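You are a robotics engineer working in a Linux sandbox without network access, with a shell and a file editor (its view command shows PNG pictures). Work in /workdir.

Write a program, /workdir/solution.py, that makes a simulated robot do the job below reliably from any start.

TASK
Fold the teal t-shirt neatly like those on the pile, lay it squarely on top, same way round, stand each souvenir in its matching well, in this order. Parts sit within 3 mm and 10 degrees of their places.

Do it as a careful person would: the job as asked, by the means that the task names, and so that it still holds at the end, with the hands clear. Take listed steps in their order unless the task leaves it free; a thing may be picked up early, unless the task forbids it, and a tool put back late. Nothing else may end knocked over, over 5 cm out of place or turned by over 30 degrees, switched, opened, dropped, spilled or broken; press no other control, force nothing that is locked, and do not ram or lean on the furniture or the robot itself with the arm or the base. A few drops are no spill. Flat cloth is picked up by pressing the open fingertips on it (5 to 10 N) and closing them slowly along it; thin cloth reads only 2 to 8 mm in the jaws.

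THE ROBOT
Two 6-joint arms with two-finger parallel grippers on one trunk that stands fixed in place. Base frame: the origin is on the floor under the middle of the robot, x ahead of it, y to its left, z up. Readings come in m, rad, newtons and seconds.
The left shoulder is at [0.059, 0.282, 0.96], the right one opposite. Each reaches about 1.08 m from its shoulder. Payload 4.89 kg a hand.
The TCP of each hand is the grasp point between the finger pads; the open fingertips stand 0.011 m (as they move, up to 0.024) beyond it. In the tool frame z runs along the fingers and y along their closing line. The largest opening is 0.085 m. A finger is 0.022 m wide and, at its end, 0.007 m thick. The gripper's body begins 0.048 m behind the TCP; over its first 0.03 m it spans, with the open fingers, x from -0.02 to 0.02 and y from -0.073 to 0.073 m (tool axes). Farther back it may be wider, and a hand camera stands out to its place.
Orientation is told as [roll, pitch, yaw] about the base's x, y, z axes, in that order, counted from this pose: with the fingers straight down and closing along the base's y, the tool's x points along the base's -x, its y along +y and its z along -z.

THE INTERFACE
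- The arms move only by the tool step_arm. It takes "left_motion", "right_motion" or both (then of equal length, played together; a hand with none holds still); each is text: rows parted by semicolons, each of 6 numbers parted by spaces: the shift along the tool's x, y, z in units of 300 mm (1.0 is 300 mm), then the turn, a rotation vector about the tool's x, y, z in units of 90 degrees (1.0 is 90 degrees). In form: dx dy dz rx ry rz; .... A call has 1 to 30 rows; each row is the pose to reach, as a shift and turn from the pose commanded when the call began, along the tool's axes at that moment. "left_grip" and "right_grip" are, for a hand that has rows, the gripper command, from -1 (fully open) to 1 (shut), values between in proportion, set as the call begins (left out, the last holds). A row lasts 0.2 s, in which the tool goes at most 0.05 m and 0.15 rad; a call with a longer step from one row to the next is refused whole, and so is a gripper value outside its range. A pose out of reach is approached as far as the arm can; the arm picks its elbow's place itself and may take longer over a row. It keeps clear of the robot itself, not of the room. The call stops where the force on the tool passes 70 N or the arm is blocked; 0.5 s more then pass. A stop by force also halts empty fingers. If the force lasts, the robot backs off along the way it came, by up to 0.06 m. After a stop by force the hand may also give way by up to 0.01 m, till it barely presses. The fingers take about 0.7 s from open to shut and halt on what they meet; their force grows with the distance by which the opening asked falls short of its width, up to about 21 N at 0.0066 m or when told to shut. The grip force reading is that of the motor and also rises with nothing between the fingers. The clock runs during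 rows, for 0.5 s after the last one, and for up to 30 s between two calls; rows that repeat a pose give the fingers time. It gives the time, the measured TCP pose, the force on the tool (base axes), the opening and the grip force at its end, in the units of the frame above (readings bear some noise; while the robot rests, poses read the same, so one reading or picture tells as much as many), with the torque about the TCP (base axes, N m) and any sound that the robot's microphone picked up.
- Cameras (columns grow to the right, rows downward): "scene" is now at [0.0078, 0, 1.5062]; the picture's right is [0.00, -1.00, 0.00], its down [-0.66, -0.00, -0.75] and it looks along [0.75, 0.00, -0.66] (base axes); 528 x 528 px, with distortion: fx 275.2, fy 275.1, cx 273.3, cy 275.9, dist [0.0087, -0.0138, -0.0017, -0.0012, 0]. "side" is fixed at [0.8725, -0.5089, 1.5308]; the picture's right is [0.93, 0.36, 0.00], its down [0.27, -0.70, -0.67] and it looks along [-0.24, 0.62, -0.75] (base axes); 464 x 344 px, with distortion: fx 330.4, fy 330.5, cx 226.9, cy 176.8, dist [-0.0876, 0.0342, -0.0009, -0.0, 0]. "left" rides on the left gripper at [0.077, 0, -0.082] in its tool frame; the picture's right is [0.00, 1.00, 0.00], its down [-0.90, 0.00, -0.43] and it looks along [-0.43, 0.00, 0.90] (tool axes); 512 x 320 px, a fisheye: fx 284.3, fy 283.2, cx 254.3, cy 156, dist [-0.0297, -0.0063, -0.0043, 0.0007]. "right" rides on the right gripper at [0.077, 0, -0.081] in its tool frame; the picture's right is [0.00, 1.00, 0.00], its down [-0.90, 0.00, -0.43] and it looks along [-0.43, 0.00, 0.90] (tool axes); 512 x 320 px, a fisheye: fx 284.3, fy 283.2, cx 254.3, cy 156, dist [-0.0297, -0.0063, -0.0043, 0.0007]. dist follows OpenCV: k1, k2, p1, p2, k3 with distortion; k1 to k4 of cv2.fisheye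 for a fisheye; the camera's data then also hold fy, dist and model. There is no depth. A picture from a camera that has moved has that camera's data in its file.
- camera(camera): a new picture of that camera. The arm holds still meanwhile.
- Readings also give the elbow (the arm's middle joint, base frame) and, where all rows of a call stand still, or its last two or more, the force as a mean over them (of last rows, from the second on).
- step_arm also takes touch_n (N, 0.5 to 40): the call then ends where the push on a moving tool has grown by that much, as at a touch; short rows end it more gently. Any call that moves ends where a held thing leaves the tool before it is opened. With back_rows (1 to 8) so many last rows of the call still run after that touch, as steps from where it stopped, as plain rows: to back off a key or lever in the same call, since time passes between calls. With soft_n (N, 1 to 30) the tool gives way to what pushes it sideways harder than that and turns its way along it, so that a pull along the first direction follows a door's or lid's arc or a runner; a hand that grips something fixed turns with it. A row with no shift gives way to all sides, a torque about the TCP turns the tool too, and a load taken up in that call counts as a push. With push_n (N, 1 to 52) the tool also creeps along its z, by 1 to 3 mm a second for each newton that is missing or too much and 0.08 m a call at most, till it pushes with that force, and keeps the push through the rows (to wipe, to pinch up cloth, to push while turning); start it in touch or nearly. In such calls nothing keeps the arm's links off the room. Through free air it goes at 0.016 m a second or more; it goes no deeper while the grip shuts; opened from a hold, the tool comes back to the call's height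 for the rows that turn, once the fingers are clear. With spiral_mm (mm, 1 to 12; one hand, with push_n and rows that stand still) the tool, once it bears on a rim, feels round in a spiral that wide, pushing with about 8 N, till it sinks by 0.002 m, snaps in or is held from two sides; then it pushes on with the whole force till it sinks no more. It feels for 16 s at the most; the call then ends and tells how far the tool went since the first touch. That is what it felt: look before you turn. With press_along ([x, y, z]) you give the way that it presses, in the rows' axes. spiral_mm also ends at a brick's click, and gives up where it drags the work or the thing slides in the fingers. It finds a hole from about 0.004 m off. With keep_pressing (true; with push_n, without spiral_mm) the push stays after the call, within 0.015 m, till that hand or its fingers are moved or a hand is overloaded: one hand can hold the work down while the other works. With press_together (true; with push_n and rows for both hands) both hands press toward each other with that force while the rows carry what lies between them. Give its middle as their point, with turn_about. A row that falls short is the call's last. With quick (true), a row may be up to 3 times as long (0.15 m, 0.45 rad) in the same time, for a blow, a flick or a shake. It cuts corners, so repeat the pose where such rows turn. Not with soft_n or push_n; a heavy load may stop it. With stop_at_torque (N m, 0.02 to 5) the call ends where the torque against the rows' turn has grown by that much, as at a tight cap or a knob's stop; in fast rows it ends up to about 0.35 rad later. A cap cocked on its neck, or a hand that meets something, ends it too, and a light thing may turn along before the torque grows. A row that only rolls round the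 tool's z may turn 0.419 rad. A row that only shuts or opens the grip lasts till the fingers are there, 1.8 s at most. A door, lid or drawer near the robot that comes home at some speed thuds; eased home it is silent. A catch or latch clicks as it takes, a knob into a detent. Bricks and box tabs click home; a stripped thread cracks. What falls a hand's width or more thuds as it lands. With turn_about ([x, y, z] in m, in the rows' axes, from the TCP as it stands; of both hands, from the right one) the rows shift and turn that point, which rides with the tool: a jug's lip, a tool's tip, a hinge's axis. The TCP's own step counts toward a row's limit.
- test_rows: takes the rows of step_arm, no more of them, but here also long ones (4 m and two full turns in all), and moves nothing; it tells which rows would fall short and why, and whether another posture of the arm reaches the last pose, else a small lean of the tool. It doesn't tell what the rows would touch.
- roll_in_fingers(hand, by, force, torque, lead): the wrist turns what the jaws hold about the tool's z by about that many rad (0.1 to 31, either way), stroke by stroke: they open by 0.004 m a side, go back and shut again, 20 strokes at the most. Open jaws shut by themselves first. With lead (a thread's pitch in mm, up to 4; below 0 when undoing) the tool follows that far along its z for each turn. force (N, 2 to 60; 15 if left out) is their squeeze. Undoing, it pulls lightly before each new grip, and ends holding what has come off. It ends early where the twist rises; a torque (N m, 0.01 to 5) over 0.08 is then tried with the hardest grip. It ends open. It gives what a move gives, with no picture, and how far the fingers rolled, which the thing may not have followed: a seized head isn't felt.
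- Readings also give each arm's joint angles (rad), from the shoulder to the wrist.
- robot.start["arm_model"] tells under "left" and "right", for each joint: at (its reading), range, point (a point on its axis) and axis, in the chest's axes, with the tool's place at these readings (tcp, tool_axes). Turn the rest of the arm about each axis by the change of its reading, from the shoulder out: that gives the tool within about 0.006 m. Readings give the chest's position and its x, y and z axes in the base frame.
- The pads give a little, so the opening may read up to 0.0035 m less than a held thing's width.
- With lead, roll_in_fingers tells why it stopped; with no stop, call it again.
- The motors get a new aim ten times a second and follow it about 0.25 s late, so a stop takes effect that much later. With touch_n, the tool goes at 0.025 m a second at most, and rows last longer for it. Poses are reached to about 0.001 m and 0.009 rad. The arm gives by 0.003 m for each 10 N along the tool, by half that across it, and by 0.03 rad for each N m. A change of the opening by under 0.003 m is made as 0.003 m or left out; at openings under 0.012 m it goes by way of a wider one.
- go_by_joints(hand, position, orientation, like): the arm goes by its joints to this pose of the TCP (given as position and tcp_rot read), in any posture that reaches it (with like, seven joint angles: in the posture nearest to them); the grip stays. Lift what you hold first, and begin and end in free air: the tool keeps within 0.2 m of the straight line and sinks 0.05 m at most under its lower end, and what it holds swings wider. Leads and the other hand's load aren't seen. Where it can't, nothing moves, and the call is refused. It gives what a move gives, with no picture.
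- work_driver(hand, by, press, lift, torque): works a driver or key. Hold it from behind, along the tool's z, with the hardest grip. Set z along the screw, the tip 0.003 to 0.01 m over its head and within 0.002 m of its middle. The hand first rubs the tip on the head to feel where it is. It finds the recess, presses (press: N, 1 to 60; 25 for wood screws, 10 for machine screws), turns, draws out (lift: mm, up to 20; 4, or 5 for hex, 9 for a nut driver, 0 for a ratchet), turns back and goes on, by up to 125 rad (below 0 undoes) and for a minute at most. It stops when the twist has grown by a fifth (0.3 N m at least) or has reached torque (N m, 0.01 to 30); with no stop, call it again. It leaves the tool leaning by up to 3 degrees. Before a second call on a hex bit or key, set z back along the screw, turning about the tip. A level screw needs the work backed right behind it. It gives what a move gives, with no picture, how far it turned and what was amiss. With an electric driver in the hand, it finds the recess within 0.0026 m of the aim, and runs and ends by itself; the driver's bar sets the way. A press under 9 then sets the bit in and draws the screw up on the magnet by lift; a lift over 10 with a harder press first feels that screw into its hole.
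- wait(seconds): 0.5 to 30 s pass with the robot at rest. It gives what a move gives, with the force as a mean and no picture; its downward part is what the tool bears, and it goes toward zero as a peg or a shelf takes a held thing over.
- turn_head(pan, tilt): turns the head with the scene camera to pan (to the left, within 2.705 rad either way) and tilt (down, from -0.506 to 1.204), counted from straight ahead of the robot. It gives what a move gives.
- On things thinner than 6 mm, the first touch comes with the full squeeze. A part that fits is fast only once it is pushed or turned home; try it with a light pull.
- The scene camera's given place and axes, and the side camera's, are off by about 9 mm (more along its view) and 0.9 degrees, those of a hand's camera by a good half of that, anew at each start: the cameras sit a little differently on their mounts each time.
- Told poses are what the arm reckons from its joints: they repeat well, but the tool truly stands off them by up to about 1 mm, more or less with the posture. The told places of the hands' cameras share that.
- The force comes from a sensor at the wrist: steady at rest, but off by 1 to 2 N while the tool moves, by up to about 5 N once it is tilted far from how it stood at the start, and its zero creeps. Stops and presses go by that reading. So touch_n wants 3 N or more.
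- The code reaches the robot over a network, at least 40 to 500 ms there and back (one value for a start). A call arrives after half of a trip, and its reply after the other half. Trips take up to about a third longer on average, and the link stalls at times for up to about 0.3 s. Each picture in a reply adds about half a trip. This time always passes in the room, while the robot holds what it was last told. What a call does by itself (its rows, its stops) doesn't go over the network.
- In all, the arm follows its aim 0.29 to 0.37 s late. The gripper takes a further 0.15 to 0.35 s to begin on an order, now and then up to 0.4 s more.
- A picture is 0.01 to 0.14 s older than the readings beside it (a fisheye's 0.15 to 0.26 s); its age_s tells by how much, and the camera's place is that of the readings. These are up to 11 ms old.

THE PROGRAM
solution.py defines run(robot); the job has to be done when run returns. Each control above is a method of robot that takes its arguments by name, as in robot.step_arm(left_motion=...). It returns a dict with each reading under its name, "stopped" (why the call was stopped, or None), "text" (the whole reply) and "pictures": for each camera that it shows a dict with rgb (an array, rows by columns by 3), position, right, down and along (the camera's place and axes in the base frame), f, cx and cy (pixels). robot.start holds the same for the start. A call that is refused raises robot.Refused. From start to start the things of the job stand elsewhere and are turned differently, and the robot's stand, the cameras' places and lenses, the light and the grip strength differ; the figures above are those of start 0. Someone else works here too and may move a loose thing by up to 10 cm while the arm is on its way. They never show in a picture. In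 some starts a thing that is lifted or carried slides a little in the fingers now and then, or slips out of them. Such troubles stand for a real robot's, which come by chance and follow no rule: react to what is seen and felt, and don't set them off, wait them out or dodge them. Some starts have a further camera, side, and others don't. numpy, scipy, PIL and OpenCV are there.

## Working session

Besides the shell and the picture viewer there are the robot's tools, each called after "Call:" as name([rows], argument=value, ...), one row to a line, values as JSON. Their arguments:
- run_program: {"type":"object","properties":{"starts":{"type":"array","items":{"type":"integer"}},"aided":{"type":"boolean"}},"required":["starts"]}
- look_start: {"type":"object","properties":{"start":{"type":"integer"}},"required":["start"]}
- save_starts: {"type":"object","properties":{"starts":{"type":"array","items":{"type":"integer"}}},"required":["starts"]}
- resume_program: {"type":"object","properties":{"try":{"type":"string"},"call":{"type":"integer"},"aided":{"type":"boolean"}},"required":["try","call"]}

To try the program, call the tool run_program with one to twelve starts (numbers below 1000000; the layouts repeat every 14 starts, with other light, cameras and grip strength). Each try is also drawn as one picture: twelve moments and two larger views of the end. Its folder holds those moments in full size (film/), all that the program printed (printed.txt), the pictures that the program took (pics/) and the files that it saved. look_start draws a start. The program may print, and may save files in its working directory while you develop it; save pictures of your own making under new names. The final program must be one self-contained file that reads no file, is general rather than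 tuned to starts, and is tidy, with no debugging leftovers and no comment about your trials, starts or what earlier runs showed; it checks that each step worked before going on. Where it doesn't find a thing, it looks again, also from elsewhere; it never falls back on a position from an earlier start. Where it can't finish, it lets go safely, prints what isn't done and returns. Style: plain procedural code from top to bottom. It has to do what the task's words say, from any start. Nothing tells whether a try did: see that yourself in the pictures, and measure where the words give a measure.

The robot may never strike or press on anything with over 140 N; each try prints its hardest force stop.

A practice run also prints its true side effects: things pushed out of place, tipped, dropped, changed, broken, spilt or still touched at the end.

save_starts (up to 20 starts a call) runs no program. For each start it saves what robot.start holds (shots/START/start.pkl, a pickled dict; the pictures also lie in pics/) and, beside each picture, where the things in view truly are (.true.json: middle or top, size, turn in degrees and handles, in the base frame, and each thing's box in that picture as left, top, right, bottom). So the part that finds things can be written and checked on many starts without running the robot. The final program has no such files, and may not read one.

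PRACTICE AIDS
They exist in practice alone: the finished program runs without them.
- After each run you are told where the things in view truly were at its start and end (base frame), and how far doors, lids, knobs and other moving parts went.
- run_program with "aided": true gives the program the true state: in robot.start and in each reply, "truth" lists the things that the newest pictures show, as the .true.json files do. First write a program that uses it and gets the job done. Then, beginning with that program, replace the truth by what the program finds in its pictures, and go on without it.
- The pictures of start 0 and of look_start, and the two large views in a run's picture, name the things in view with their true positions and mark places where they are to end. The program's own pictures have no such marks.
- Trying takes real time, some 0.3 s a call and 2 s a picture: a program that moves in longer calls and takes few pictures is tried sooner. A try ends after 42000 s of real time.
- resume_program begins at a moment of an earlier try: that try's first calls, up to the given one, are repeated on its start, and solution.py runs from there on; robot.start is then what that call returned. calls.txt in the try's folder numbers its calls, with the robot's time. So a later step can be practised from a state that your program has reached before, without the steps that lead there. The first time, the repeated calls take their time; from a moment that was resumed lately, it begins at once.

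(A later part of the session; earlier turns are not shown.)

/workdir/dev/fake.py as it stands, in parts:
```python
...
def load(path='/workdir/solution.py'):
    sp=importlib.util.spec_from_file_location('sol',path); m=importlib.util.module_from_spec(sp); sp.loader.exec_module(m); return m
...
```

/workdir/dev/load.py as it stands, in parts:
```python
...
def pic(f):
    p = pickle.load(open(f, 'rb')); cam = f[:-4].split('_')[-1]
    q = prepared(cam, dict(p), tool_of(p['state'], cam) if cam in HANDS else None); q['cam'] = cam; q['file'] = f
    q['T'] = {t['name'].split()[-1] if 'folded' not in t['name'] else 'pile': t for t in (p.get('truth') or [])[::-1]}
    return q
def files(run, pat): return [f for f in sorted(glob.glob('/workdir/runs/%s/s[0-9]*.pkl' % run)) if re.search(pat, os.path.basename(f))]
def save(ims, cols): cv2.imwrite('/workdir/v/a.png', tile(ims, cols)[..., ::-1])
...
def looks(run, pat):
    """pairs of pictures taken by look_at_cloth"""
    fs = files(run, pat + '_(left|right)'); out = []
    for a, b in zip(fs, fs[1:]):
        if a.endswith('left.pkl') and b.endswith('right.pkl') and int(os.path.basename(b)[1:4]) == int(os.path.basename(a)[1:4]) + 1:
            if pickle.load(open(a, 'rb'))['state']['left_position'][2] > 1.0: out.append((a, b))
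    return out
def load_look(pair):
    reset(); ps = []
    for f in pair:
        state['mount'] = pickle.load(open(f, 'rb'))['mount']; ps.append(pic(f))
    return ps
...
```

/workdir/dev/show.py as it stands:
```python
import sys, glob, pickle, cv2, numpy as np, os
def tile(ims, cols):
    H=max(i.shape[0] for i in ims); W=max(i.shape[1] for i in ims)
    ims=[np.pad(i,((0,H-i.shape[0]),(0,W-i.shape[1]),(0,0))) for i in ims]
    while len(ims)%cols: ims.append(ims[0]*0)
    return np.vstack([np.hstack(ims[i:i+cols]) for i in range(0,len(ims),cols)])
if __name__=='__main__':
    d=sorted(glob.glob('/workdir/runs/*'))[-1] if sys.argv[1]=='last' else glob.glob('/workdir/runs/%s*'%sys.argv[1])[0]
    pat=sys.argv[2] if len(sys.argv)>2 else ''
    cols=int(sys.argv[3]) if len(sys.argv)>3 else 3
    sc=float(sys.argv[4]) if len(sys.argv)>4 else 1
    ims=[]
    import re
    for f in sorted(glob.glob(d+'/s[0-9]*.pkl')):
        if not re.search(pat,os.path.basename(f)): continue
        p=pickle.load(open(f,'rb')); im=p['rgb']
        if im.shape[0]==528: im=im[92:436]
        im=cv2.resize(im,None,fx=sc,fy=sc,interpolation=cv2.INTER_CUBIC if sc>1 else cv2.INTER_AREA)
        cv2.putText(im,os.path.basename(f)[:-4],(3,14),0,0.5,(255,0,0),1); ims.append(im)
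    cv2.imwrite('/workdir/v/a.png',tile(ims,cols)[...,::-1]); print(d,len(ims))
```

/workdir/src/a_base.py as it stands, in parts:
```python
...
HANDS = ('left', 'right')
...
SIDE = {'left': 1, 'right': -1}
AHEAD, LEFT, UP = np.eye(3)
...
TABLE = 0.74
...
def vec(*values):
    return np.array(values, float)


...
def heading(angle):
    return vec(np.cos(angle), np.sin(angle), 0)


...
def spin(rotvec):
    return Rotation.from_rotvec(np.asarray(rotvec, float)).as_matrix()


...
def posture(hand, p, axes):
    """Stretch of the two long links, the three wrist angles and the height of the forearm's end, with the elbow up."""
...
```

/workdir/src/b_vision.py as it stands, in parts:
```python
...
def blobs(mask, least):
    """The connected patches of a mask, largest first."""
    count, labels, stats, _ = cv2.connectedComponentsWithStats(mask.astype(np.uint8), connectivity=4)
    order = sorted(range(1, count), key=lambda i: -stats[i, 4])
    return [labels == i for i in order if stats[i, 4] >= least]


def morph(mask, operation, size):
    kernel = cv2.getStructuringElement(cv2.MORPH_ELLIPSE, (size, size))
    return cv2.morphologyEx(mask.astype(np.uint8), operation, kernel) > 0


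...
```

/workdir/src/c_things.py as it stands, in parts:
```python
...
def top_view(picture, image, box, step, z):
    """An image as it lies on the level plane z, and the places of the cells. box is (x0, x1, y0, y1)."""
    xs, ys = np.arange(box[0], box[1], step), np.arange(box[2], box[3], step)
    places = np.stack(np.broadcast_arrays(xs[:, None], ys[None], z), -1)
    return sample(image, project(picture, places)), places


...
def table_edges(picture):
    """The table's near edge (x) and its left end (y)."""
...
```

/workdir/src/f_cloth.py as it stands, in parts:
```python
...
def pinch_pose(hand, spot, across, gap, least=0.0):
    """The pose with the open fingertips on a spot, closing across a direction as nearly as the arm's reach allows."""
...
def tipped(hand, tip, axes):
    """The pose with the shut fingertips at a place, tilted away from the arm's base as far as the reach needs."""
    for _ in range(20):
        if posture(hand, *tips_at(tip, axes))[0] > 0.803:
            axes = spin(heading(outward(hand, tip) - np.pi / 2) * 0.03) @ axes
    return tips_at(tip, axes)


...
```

View /workdir/v/a.png

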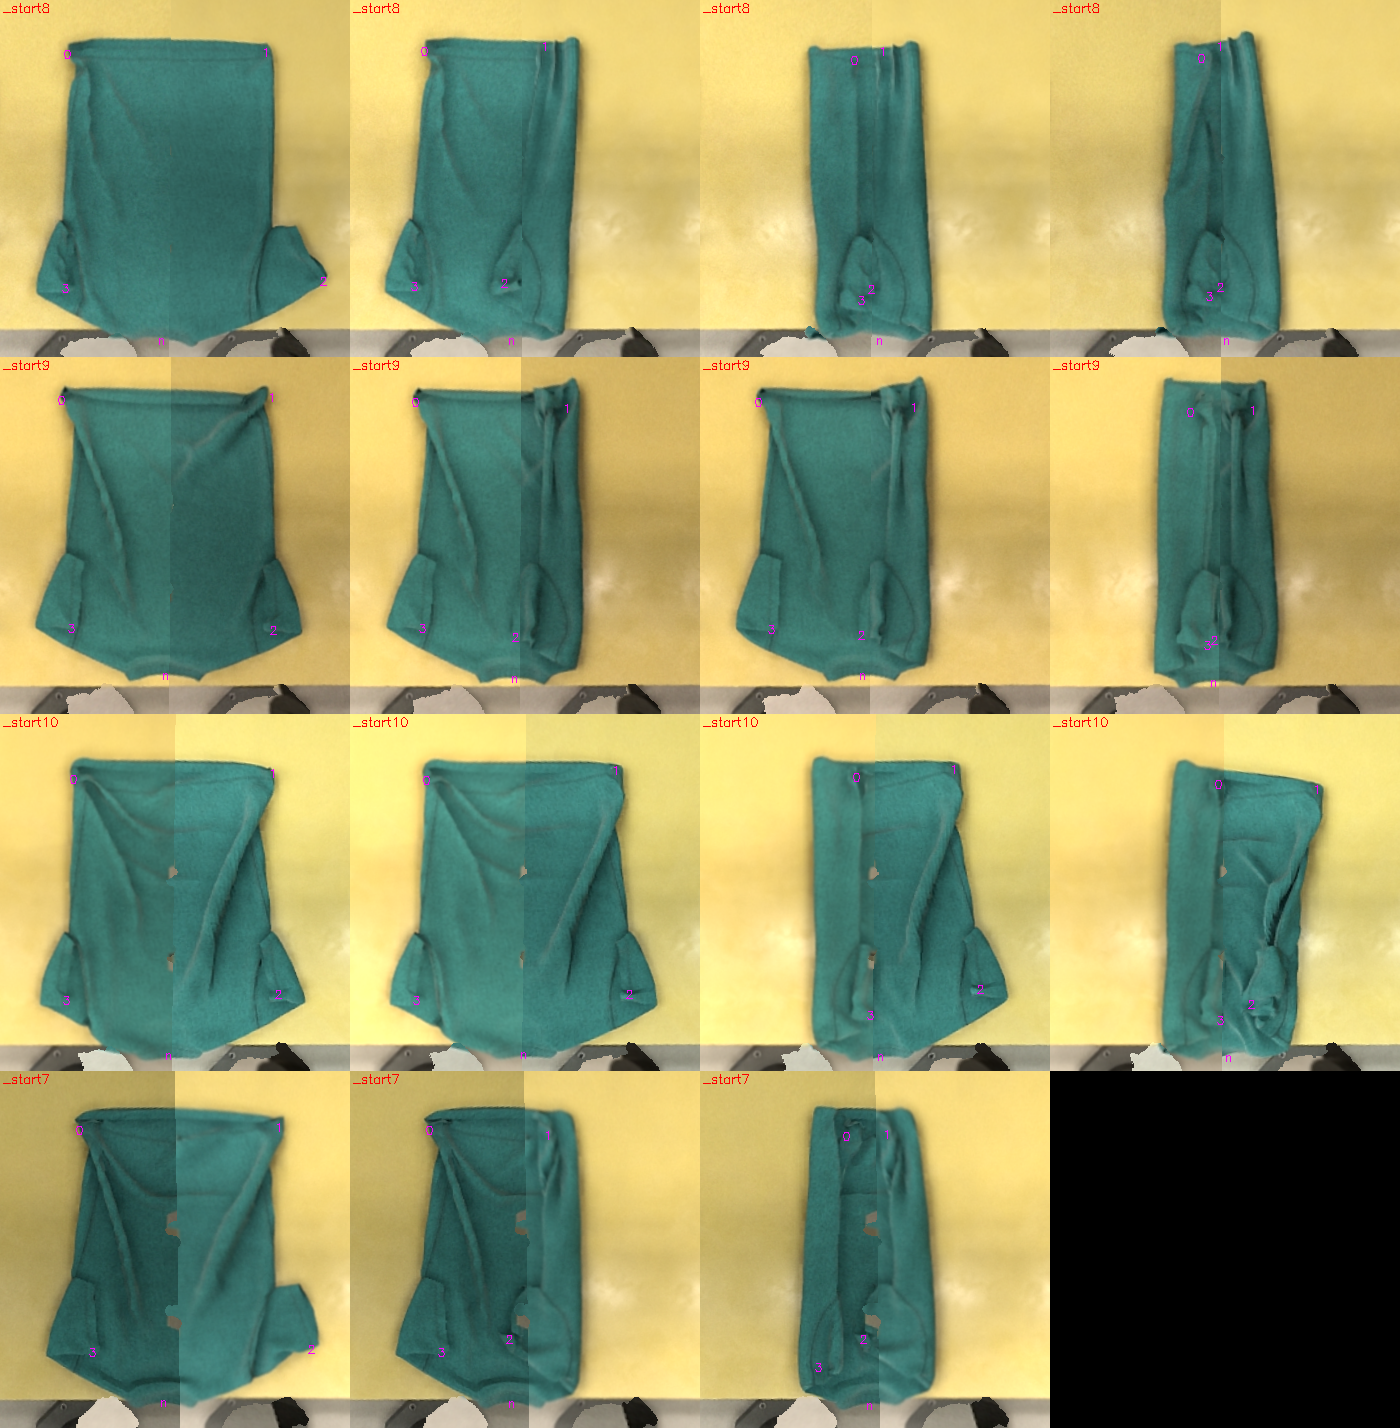

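```bash
cd /workdir; cat > dev/t42.py <<'EOF'
exec(open('/workdir/dev/load.py').read())
def table_edge(picture, box, axis, way):
    bare = (np.abs(picture['red']) < 0.12) & (np.abs(picture['blue']) < 0.25) & (picture['light'] > -0.8)
    view, places = top_view(picture, bare, box, 0.003, TABLE)
    top = blobs(morph(view > 0.5, cv2.MORPH_OPEN, 5), 100)[0]
    reach = np.where(top, places @ way, -np.inf).max(axis=axis)
    return np.percentile(reach[np.isfinite(reach)], (30, 60, 80))
ims=[]
for k in range(14):
  for run in ('023_start%d'%k,'019_start%d'%(k+14),'022_start%d'%k):
    if not os.path.exists('/workdir/runs/'+run): continue
    p=load_look(files(run,'ready_scene')[:1])[0]; near,left=table_edges(p); L=looks(run,'ready')
    ps=load_look(L[-1]); q=pic(files(run,'ready_left')[0])
    print(run,'scene %.3f %.3f'%(near,left),'near',-table_edge(ps[0],(0.45,0.8,-0.2,0.2),0,-AHEAD),'left',table_edge(q,(0.8,1.0,0.1,0.85),1,LEFT))
    if run[:3]=='023' and k in (1,9,11): ims+= [np.ascontiguousarray(q['rgb']),np.ascontiguousarray(ps[0]['rgb'])]
save(ims,2)
EOF
python3 dev/t42.py; grep -l "slipped" runs/01[489]_*/log.txt runs/02[23]_*/log.txt; grep -h " taut" runs/023_start*/log.txt | grep -v before | cut -d' ' -f3 | tr '\n' ' '; sed -n 395,415p src/d_carry.py; sed -n 155,170p src/d_carry.py
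```

```text
023_start0 scene 0.565 0.612 near [0.573 0.573 0.57 ] left [0.595 0.595 0.595]
022_start0 scene 0.565 0.612 near [0.573 0.57  0.57 ] left [0.595 0.595 0.595]
023_start1 scene 0.610 0.570 near [0.621 0.621 0.621] left [0.55 0.55 0.55]
022_start1 scene 0.610 0.570 near [0.621 0.621 0.621] left [0.55 0.55 0.55]
023_start2 scene 0.541 0.504 near [0.57  0.57  0.567] left [0.496 0.496 0.496]
019_start16 scene 0.532 0.474 near [0.573 0.57  0.57 ] left [0.499 0.499 0.499]
022_start2 scene 0.541 0.504 near [0.57  0.57  0.567] left [0.496 0.496 0.496]
023_start3 scene 0.544 0.489 near [0.573 0.573 0.573] left [0.499 0.499 0.499]
019_start17 scene 0.547 0.504 near [0.573 0.57  0.57 ] left [0.496 0.496 0.499]
022_start3 scene 0.544 0.489 near [0.573 0.573 0.573] left [0.499 0.499 0.499]
023_start4 scene 0.541 0.582 near [0.567 0.567 0.567] left [0.592 0.592 0.595]
019_start18 scene 0.544 0.618 near [0.576 0.573 0.573] left [0.598 0.598 0.598]
022_start4 scene 0.541 0.582 near [0.57  0.567 0.567] left [0.592 0.592 0.595]
023_start5 scene 0.562 0.597 near [0.573 0.573 0.573] left [0.598 0.601 0.601]
019_start19 scene 0.568 0.600 near [0.573 0.573 0.57 ] left [0.595 0.595 0.598]
022_start5 scene 0.562 0.597 near [0.573 0.573 0.573] left [0.598 0.601 0.601]
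023_start6 scene 0.565 0.606 near [0.57 0.57 0.57] left [0.595 0.595 0.595]
019_start20 scene 0.568 0.612 near [0.573 0.57  0.57 ] left [0.595 0.598 0.598]
022_start6 scene 0.565 0.606 near [0.57 0.57 0.57] left [0.592 0.595 0.595]
023_start7 scene 0.568 0.459 near [0.576 0.573 0.573] left [0.499 0.502 0.502]
019_start21 scene 0.550 0.513 near [0.573 0.573 0.57 ] left [0.499 0.499 0.499]
022_start7 scene 0.568 0.459 near [0.576 0.573 0.573] left [0.502 0.502 0.502]
023_start8 scene 0.541 0.597 near [0.573 0.573 0.573] left [0.598 0.601 0.601]
019_start22 scene 0.571 0.597 near [0.573 0.57  0.57 ] left [0.595 0.598 0.598]
022_start8 scene 0.541 0.597 near [0.573 0.573 0.573] left [0.598 0.601 0.601]
023_start9 scene 0.565 0.681 near [0.573 0.573 0.57 ] left [0.697 0.7   0.7  ]
019_start23 scene 0.562 0.681 near [0.57  0.567 0.567] left [0.694 0.697 0.697]
022_start9 scene 0.565 0.681 near [0.573 0.573 0.57 ] left [0.697 0.7   0.7  ]
023_start10 scene 0.556 0.507 near [0.57 0.57 0.57] left [0.496 0.496 0.499]
019_start24 scene 0.574 0.528 near [0.576 0.576 0.576] left [0.499 0.499 0.502]
022_start10 scene 0.556 0.507 near [0.57 0.57 0.57] left [0.496 0.496 0.499]
023_start11 scene 0.553 0.420 near [0.573 0.573 0.57 ] left [0.448 0.448 0.448]
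019_start25 scene 0.532 0.432 near [0.573 0.57  0.57 ] left [0.445 0.445 0.448]
022_start11 scene 0.553 0.420 near [0.573 0.573 0.57 ] left [0.4474 0.448  0.448 ]
019_start26 scene 0.568 0.591 near [0.573 0.573 0.57 ] left [0.595 0.595 0.598]
019_start27 scene 0.577 0.600 near [0.573 0.573 0.57 ] left [0.595 0.598 0.598]
runs/022_start0/log.txt
runs/022_start10/log.txt
runs/022_start4/log.txt
runs/022_start8/log.txt
0.5165 0.352 0.4939 0.3427 0.509 0.3275 0.5132 0.352 0.5033 0.321 0.5361 0.4987 0.3275 0.5352 0.3561 0.5415 0.3306 0.4904 0.3481 0.4926 0.3302 0.5131 0.3278 0.5187 0.3519     """Distance of a point from the stretch between two others."""
    way = np.subtract(b[:2], a[:2])
    share = np.clip(np.subtract(p[:2], a[:2]) @ way / max(way @ way, 1e-9), 0, 1)
    return dist(p, a[:2] + way * share)


def clear_lane(goal, border):
    """Park at the near left every souvenir that is right of the border or in the stand's way to the goal."""
    def in_the_way(p, margin):
        return p[1] < border + margin or lane_distance(p, state['stand'], goal) < 0.11 + margin

    for _ in range(20):
        names = [name for name in SOUVENIRS if in_the_way(state[name]['where'], 0) or state[name]['rest'] is not UPRIGHT]
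        if not names:
            return
        name = max(names, key=lambda n: room(level(state[n]['where'], TABLE + 0.02)[None], obstacles(n) + [0, 0, 0, 0, 0, 1]))
        xs, ys = np.arange(state['near'] + 0.05, 1.0, 0.015), np.arange(border + 0.015, state['left'] - 0.04, 0.015)
        spots = [spot for x in xs for spot in free_spots(name, [x], ys, (x, border)) if not in_the_way(spot['where'], 0.01)]
        carry(name, sorted(spots, key=lambda spot: dist(spot['where'], (state['near'], border + 0.05)))[:12])
    raise Setback('cannot clear the table')


def plan_step(name, spots):
    """A carry to the spots, or else one that stands the souvenir up or brings it where both hands reach."""
    now = state[name]
    # Far away it is seen at too flat an angle for a grasp that is true enough for its well.
    direct = now['rest'] is UPRIGHT and now['floor'] == TABLE and (now['where'][0] < 0.96 or not any('well' in spot for spot in spots))
    plan = plan_carry(name, spots) if direct else None
    middle = np.arange(state['near'] + 0.08, 0.86, 0.025), np.arange(-0.08, 0.36, 0.025)
    turns = np.arange(8) * np.pi / 4
    if now['rest'] is not UPRIGHT:
        # One that stands on its head is turned over in two steps, by way of its side.
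        rest = UPRIGHT if now['rest'][2, 2] > -0.9 else spin(SOUVENIRS[name]['falls'][0])
        plan = plan_carry(name, free_spots(name, *middle, (0.75, 0.15), rest, turns))
    if plan is None:
        # A toppled one is laid with its foot away from the robot, so that tilted fingers can stand it up.
        foot = bearing(-now['rest'][:, 2]) if now['rest'] is not UPRIGHT else None
```

View /workdir/v/a.png

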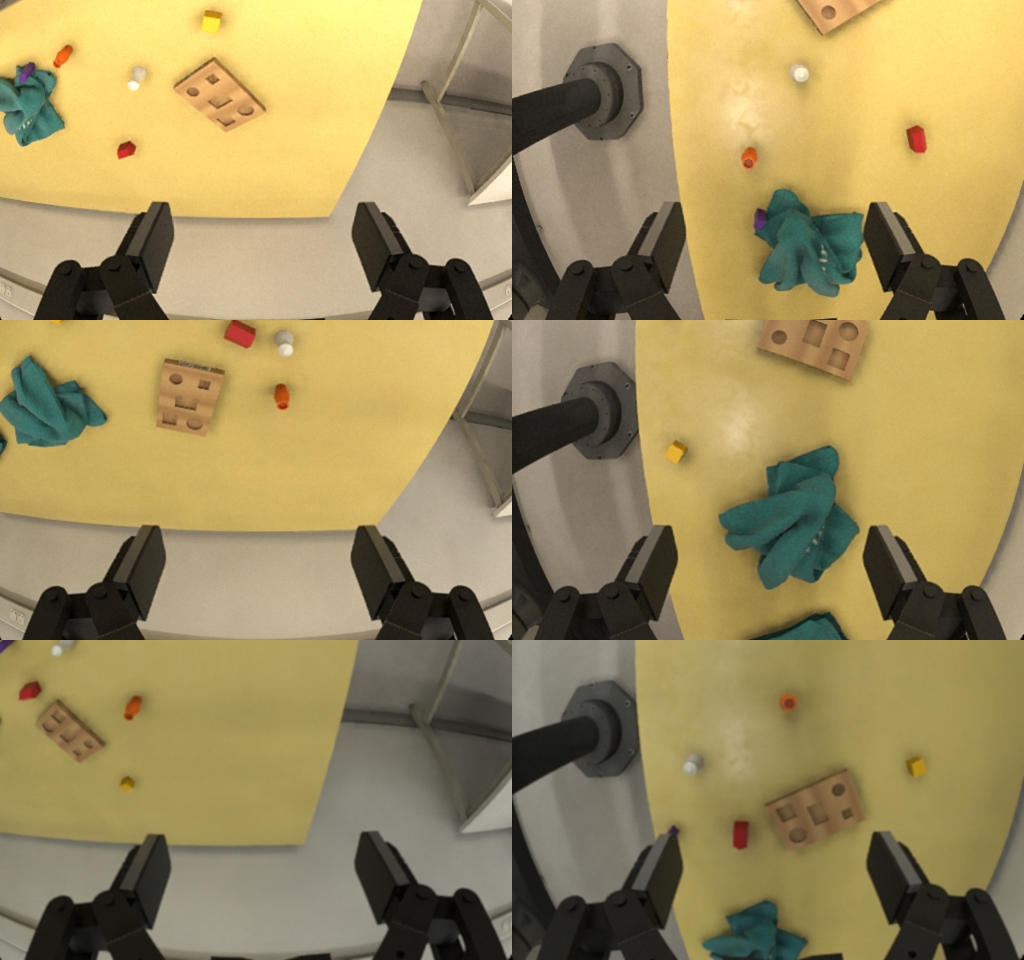

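```bash
cd /workdir; cat > dev/t43.py <<'EOF'
exec(open('/workdir/dev/load.py').read())
for x,ys,ye in ((1.071,-0.173,-0.053),(1.06,-0.18,-0.06),(1.05,-0.18,-0.06),(1.04,-0.18,-0.06),(1.03,-0.18,-0.06),(1.05,-0.16,-0.04),(1.04,-0.16,-0.04),(1.03,-0.16,-0.04)):
  for hand in HANDS:
    s=SIDE[hand]; y0,y1=(ys,ye) if s<0 else (-0.04-ys,-0.04-ye)
    pose=pinch_pose(hand,vec(x-0.02*(x>1.07),y0,0),heading(-s*0.55),0.03,0.4)
    p=tipped(hand,vec(x,y1,TABLE+0.016),spin(np.cross(UP,LEFT*s)*0.25)@pose[1])
    print(x,hand,y1,'forearm %.3f'%posture(hand,*p)[4],'tilt %.2f'%np.arccos(-p[1][2,2]),end=' | ')
  print()
EOF
python3 dev/t43.py; grep -h -E "frame|side " runs/022_start1/log.txt | head -5 | cut -c1-150; grep -l "leant" runs/0[12]*/log.txt; for k in 0 2 3 4 5 6 7 8 9 10 11; do grep -h " half " runs/023_start$k/log.txt | cut -c1-200; done
```

```text
1.071 left 0.012999999999999998 forearm 0.725 tilt 1.32 | 1.071 right -0.053 forearm 0.750 tilt 1.24 | 
1.06 left 0.019999999999999997 forearm 0.714 tilt 1.36 | 1.06 right -0.06 forearm 0.855 tilt 0.88 | 
1.05 left 0.019999999999999997 forearm 0.845 tilt 0.91 | 1.05 right -0.06 forearm 0.881 tilt 0.79 | 
1.04 left 0.019999999999999997 forearm 0.872 tilt 0.82 | 1.04 right -0.06 forearm 0.906 tilt 0.70 | 
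1.03 left 0.019999999999999997 forearm 0.897 tilt 0.73 | 1.03 right -0.06 forearm 0.919 tilt 0.65 | 
1.05 left 0.0 forearm 0.724 tilt 1.33 | 1.05 right -0.04 forearm 0.870 tilt 0.83 | 
1.04 left 0.0 forearm 0.852 tilt 0.89 | 1.04 right -0.04 forearm 0.891 tilt 0.75 | 
1.03 left 0.0 forearm 0.882 tilt 0.78 | 1.03 right -0.04 forearm 0.908 tilt 0.69 | 
[268.4|2773] frame [0.6543, 0.0168, 0.0] [0.9983, -0.0576, 0.0] length 0.4437 widths [[-177, 177], [-253, 179], [-172, 154], [-162, 154], [-157, 156]]
[268.4|2773] side right {'left': [0.127, 0.248, -0.011], 'right': [0.409, 0.153, 0.047]}
[293.0|3188] frame [0.664, 0.0087, 0.0] [0.9983, -0.0576, 0.0] length 0.4346 widths [[-99, 193], [-99, 179], [-92, 162], [-89, 163], [-83, 165]]
[293.0|3188] side left {'right': [0.079, 0.188, 0.049], 'left': [0.384, 0.163, 0.037]}
[318.2|3567] frame [0.6682, 0.0004, 0.0] [0.9983, -0.0576, 0.0] length 0.4408 widths [[-97, 115], [-94, 109], [-82, 106], [-75, 113], [-65, 111]]
runs/011_start3/log.txt
runs/023_start1/log.txt
[313.0|3956] half [0.6158, 0.0102, 0.0] [0.9884, -0.152, 0.0] length 0.4663 0.4039 -0.0406 0.1255 [[0.43, -0.54, -0.72], [0.32, 0.42, -0.85]]
[307.9|3646] half [0.5545, 0.0063, 0.0] [0.9987, -0.0503, 0.0] length 0.4648 0.4308 -0.0772 0.1056 [[0.22, -0.44, -0.87], [0.19, 0.42, -0.89]]
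[291.6|3733] half [0.5559, -0.007, 0.0] [0.999, -0.0452, 0.0] length 0.4707 0.4306 -0.0637 0.0866 [[0.24, -0.47, -0.85], [0.19, 0.42, -0.89]]
[285.2|3229] half [0.5545, 0.0073, 0.0] [0.9921, -0.1256, 0.0] length 0.4835 0.4435 -0.0576 0.1066 [[0.32, -0.47, -0.83], [0.21, 0.41, -0.89]]
[254.6|3011] half [0.5683, -0.0107, 0.0] [0.9998, -0.0221, 0.0] length 0.4924 0.4468 -0.1056 0.0824 [[0.37, -0.47, -0.8], [0.3, 0.39, -0.87]]
[266.1|3221] half [0.5814, 0.026, 0.0] [0.9871, -0.1603, 0.0] length 0.4812 0.4393 -0.0536 0.121 [[0.41, -0.52, -0.75], [0.31, 0.43, -0.85]]
[253.3|3528] half [0.5644, -0.0067, 0.0] [0.9983, -0.0588, 0.0] length 0.4745 0.4385 -0.0562 0.1128 [[0.31, -0.43, -0.85], [0.26, 0.42, -0.87]]
[252.4|3517] half [0.5616, -0.024, 0.0] [0.9991, -0.0425, 0.0] length 0.4815 0.4388 -0.0338 0.1047 [[0.31, -0.47, -0.83], [0.28, 0.45, -0.85]]
[289.3|3745] half [0.5792, -0.0001, 0.0] [0.9996, -0.0298, 0.0] length 0.4755 0.436 -0.0772 0.0951 [[0.35, -0.44, -0.83], [0.32, 0.42, -0.85]]
[275.9|3219] half [0.5518, -0.0464, 0.0] [1.0, -0.0038, 0.0] length 0.4679 0.4279 -0.128 0.11 [[0.19, -0.46, -0.87], [0.15, 0.36, -0.92]]
[282.3|2966] half [0.5887, -0.0227, 0.0] [0.9994, -0.0352, 0.0] length 0.467 0.4266 -0.0586 0.1135 [[0.37, -0.47, -0.8], [0.33, 0.42, -0.85]]
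```

```bash
cd /workdir && ls && ls src dev | head -100 && wc -l src/*
```

```text
dev
old
pics
runs
shots
solution.py
src
start0
v
dev:
build.sh
checks.py
clear0.py
cloth0.py
drift.py
exp1.py
exp2.py
exp3.py
fake.py
fake2.py
first.py
fold0.py
lib.py
links.py
load.py
looks.py
main_air.py
main_cloth.py
main_full.py
main_pile.py
main_rigid.py
main_rigid2.py
main_var.py
mk.sh
multi.py
neck.py
neck2.py
onpile.py
ready.py
seats.py
show.py
sideview.py
t1.py
t10.py
t11.py
t12.py
t13.py
t14.py
t15.py
t16.py
t17.py
t18.py
t19.py
t2.py
t20.py
t21.py
t22.py
t23.py
t24.py
t25.py
t26.py
t27.py
t28.py
t29.py
t3.py
t30.py
t31.py
t32.py
t33.py
t34.py
t35.py
t36.py
t37.py
t38.py
t39.py
t4.py
t40.py
t41.py
t42.py
t43.py
t5.py
t6.py
t7.py
t8.py
t9.py
top.py
touch.py
vases.pkl
vases.py
zoom.py

src:
a_base.py
b_vision.py
c_things.py
d_carry.py
e_pile.py
f_cloth.py
g_fold.py
h_job.py
z_dev.py
  233 src/a_base.py
  175 src/b_vision.py
  236 src/c_things.py
  415 src/d_carry.py
  110 src/e_pile.py
  265 src/f_cloth.py
  242 src/g_fold.py
  103 src/h_job.py
   50 src/z_dev.py
 1829 total
```

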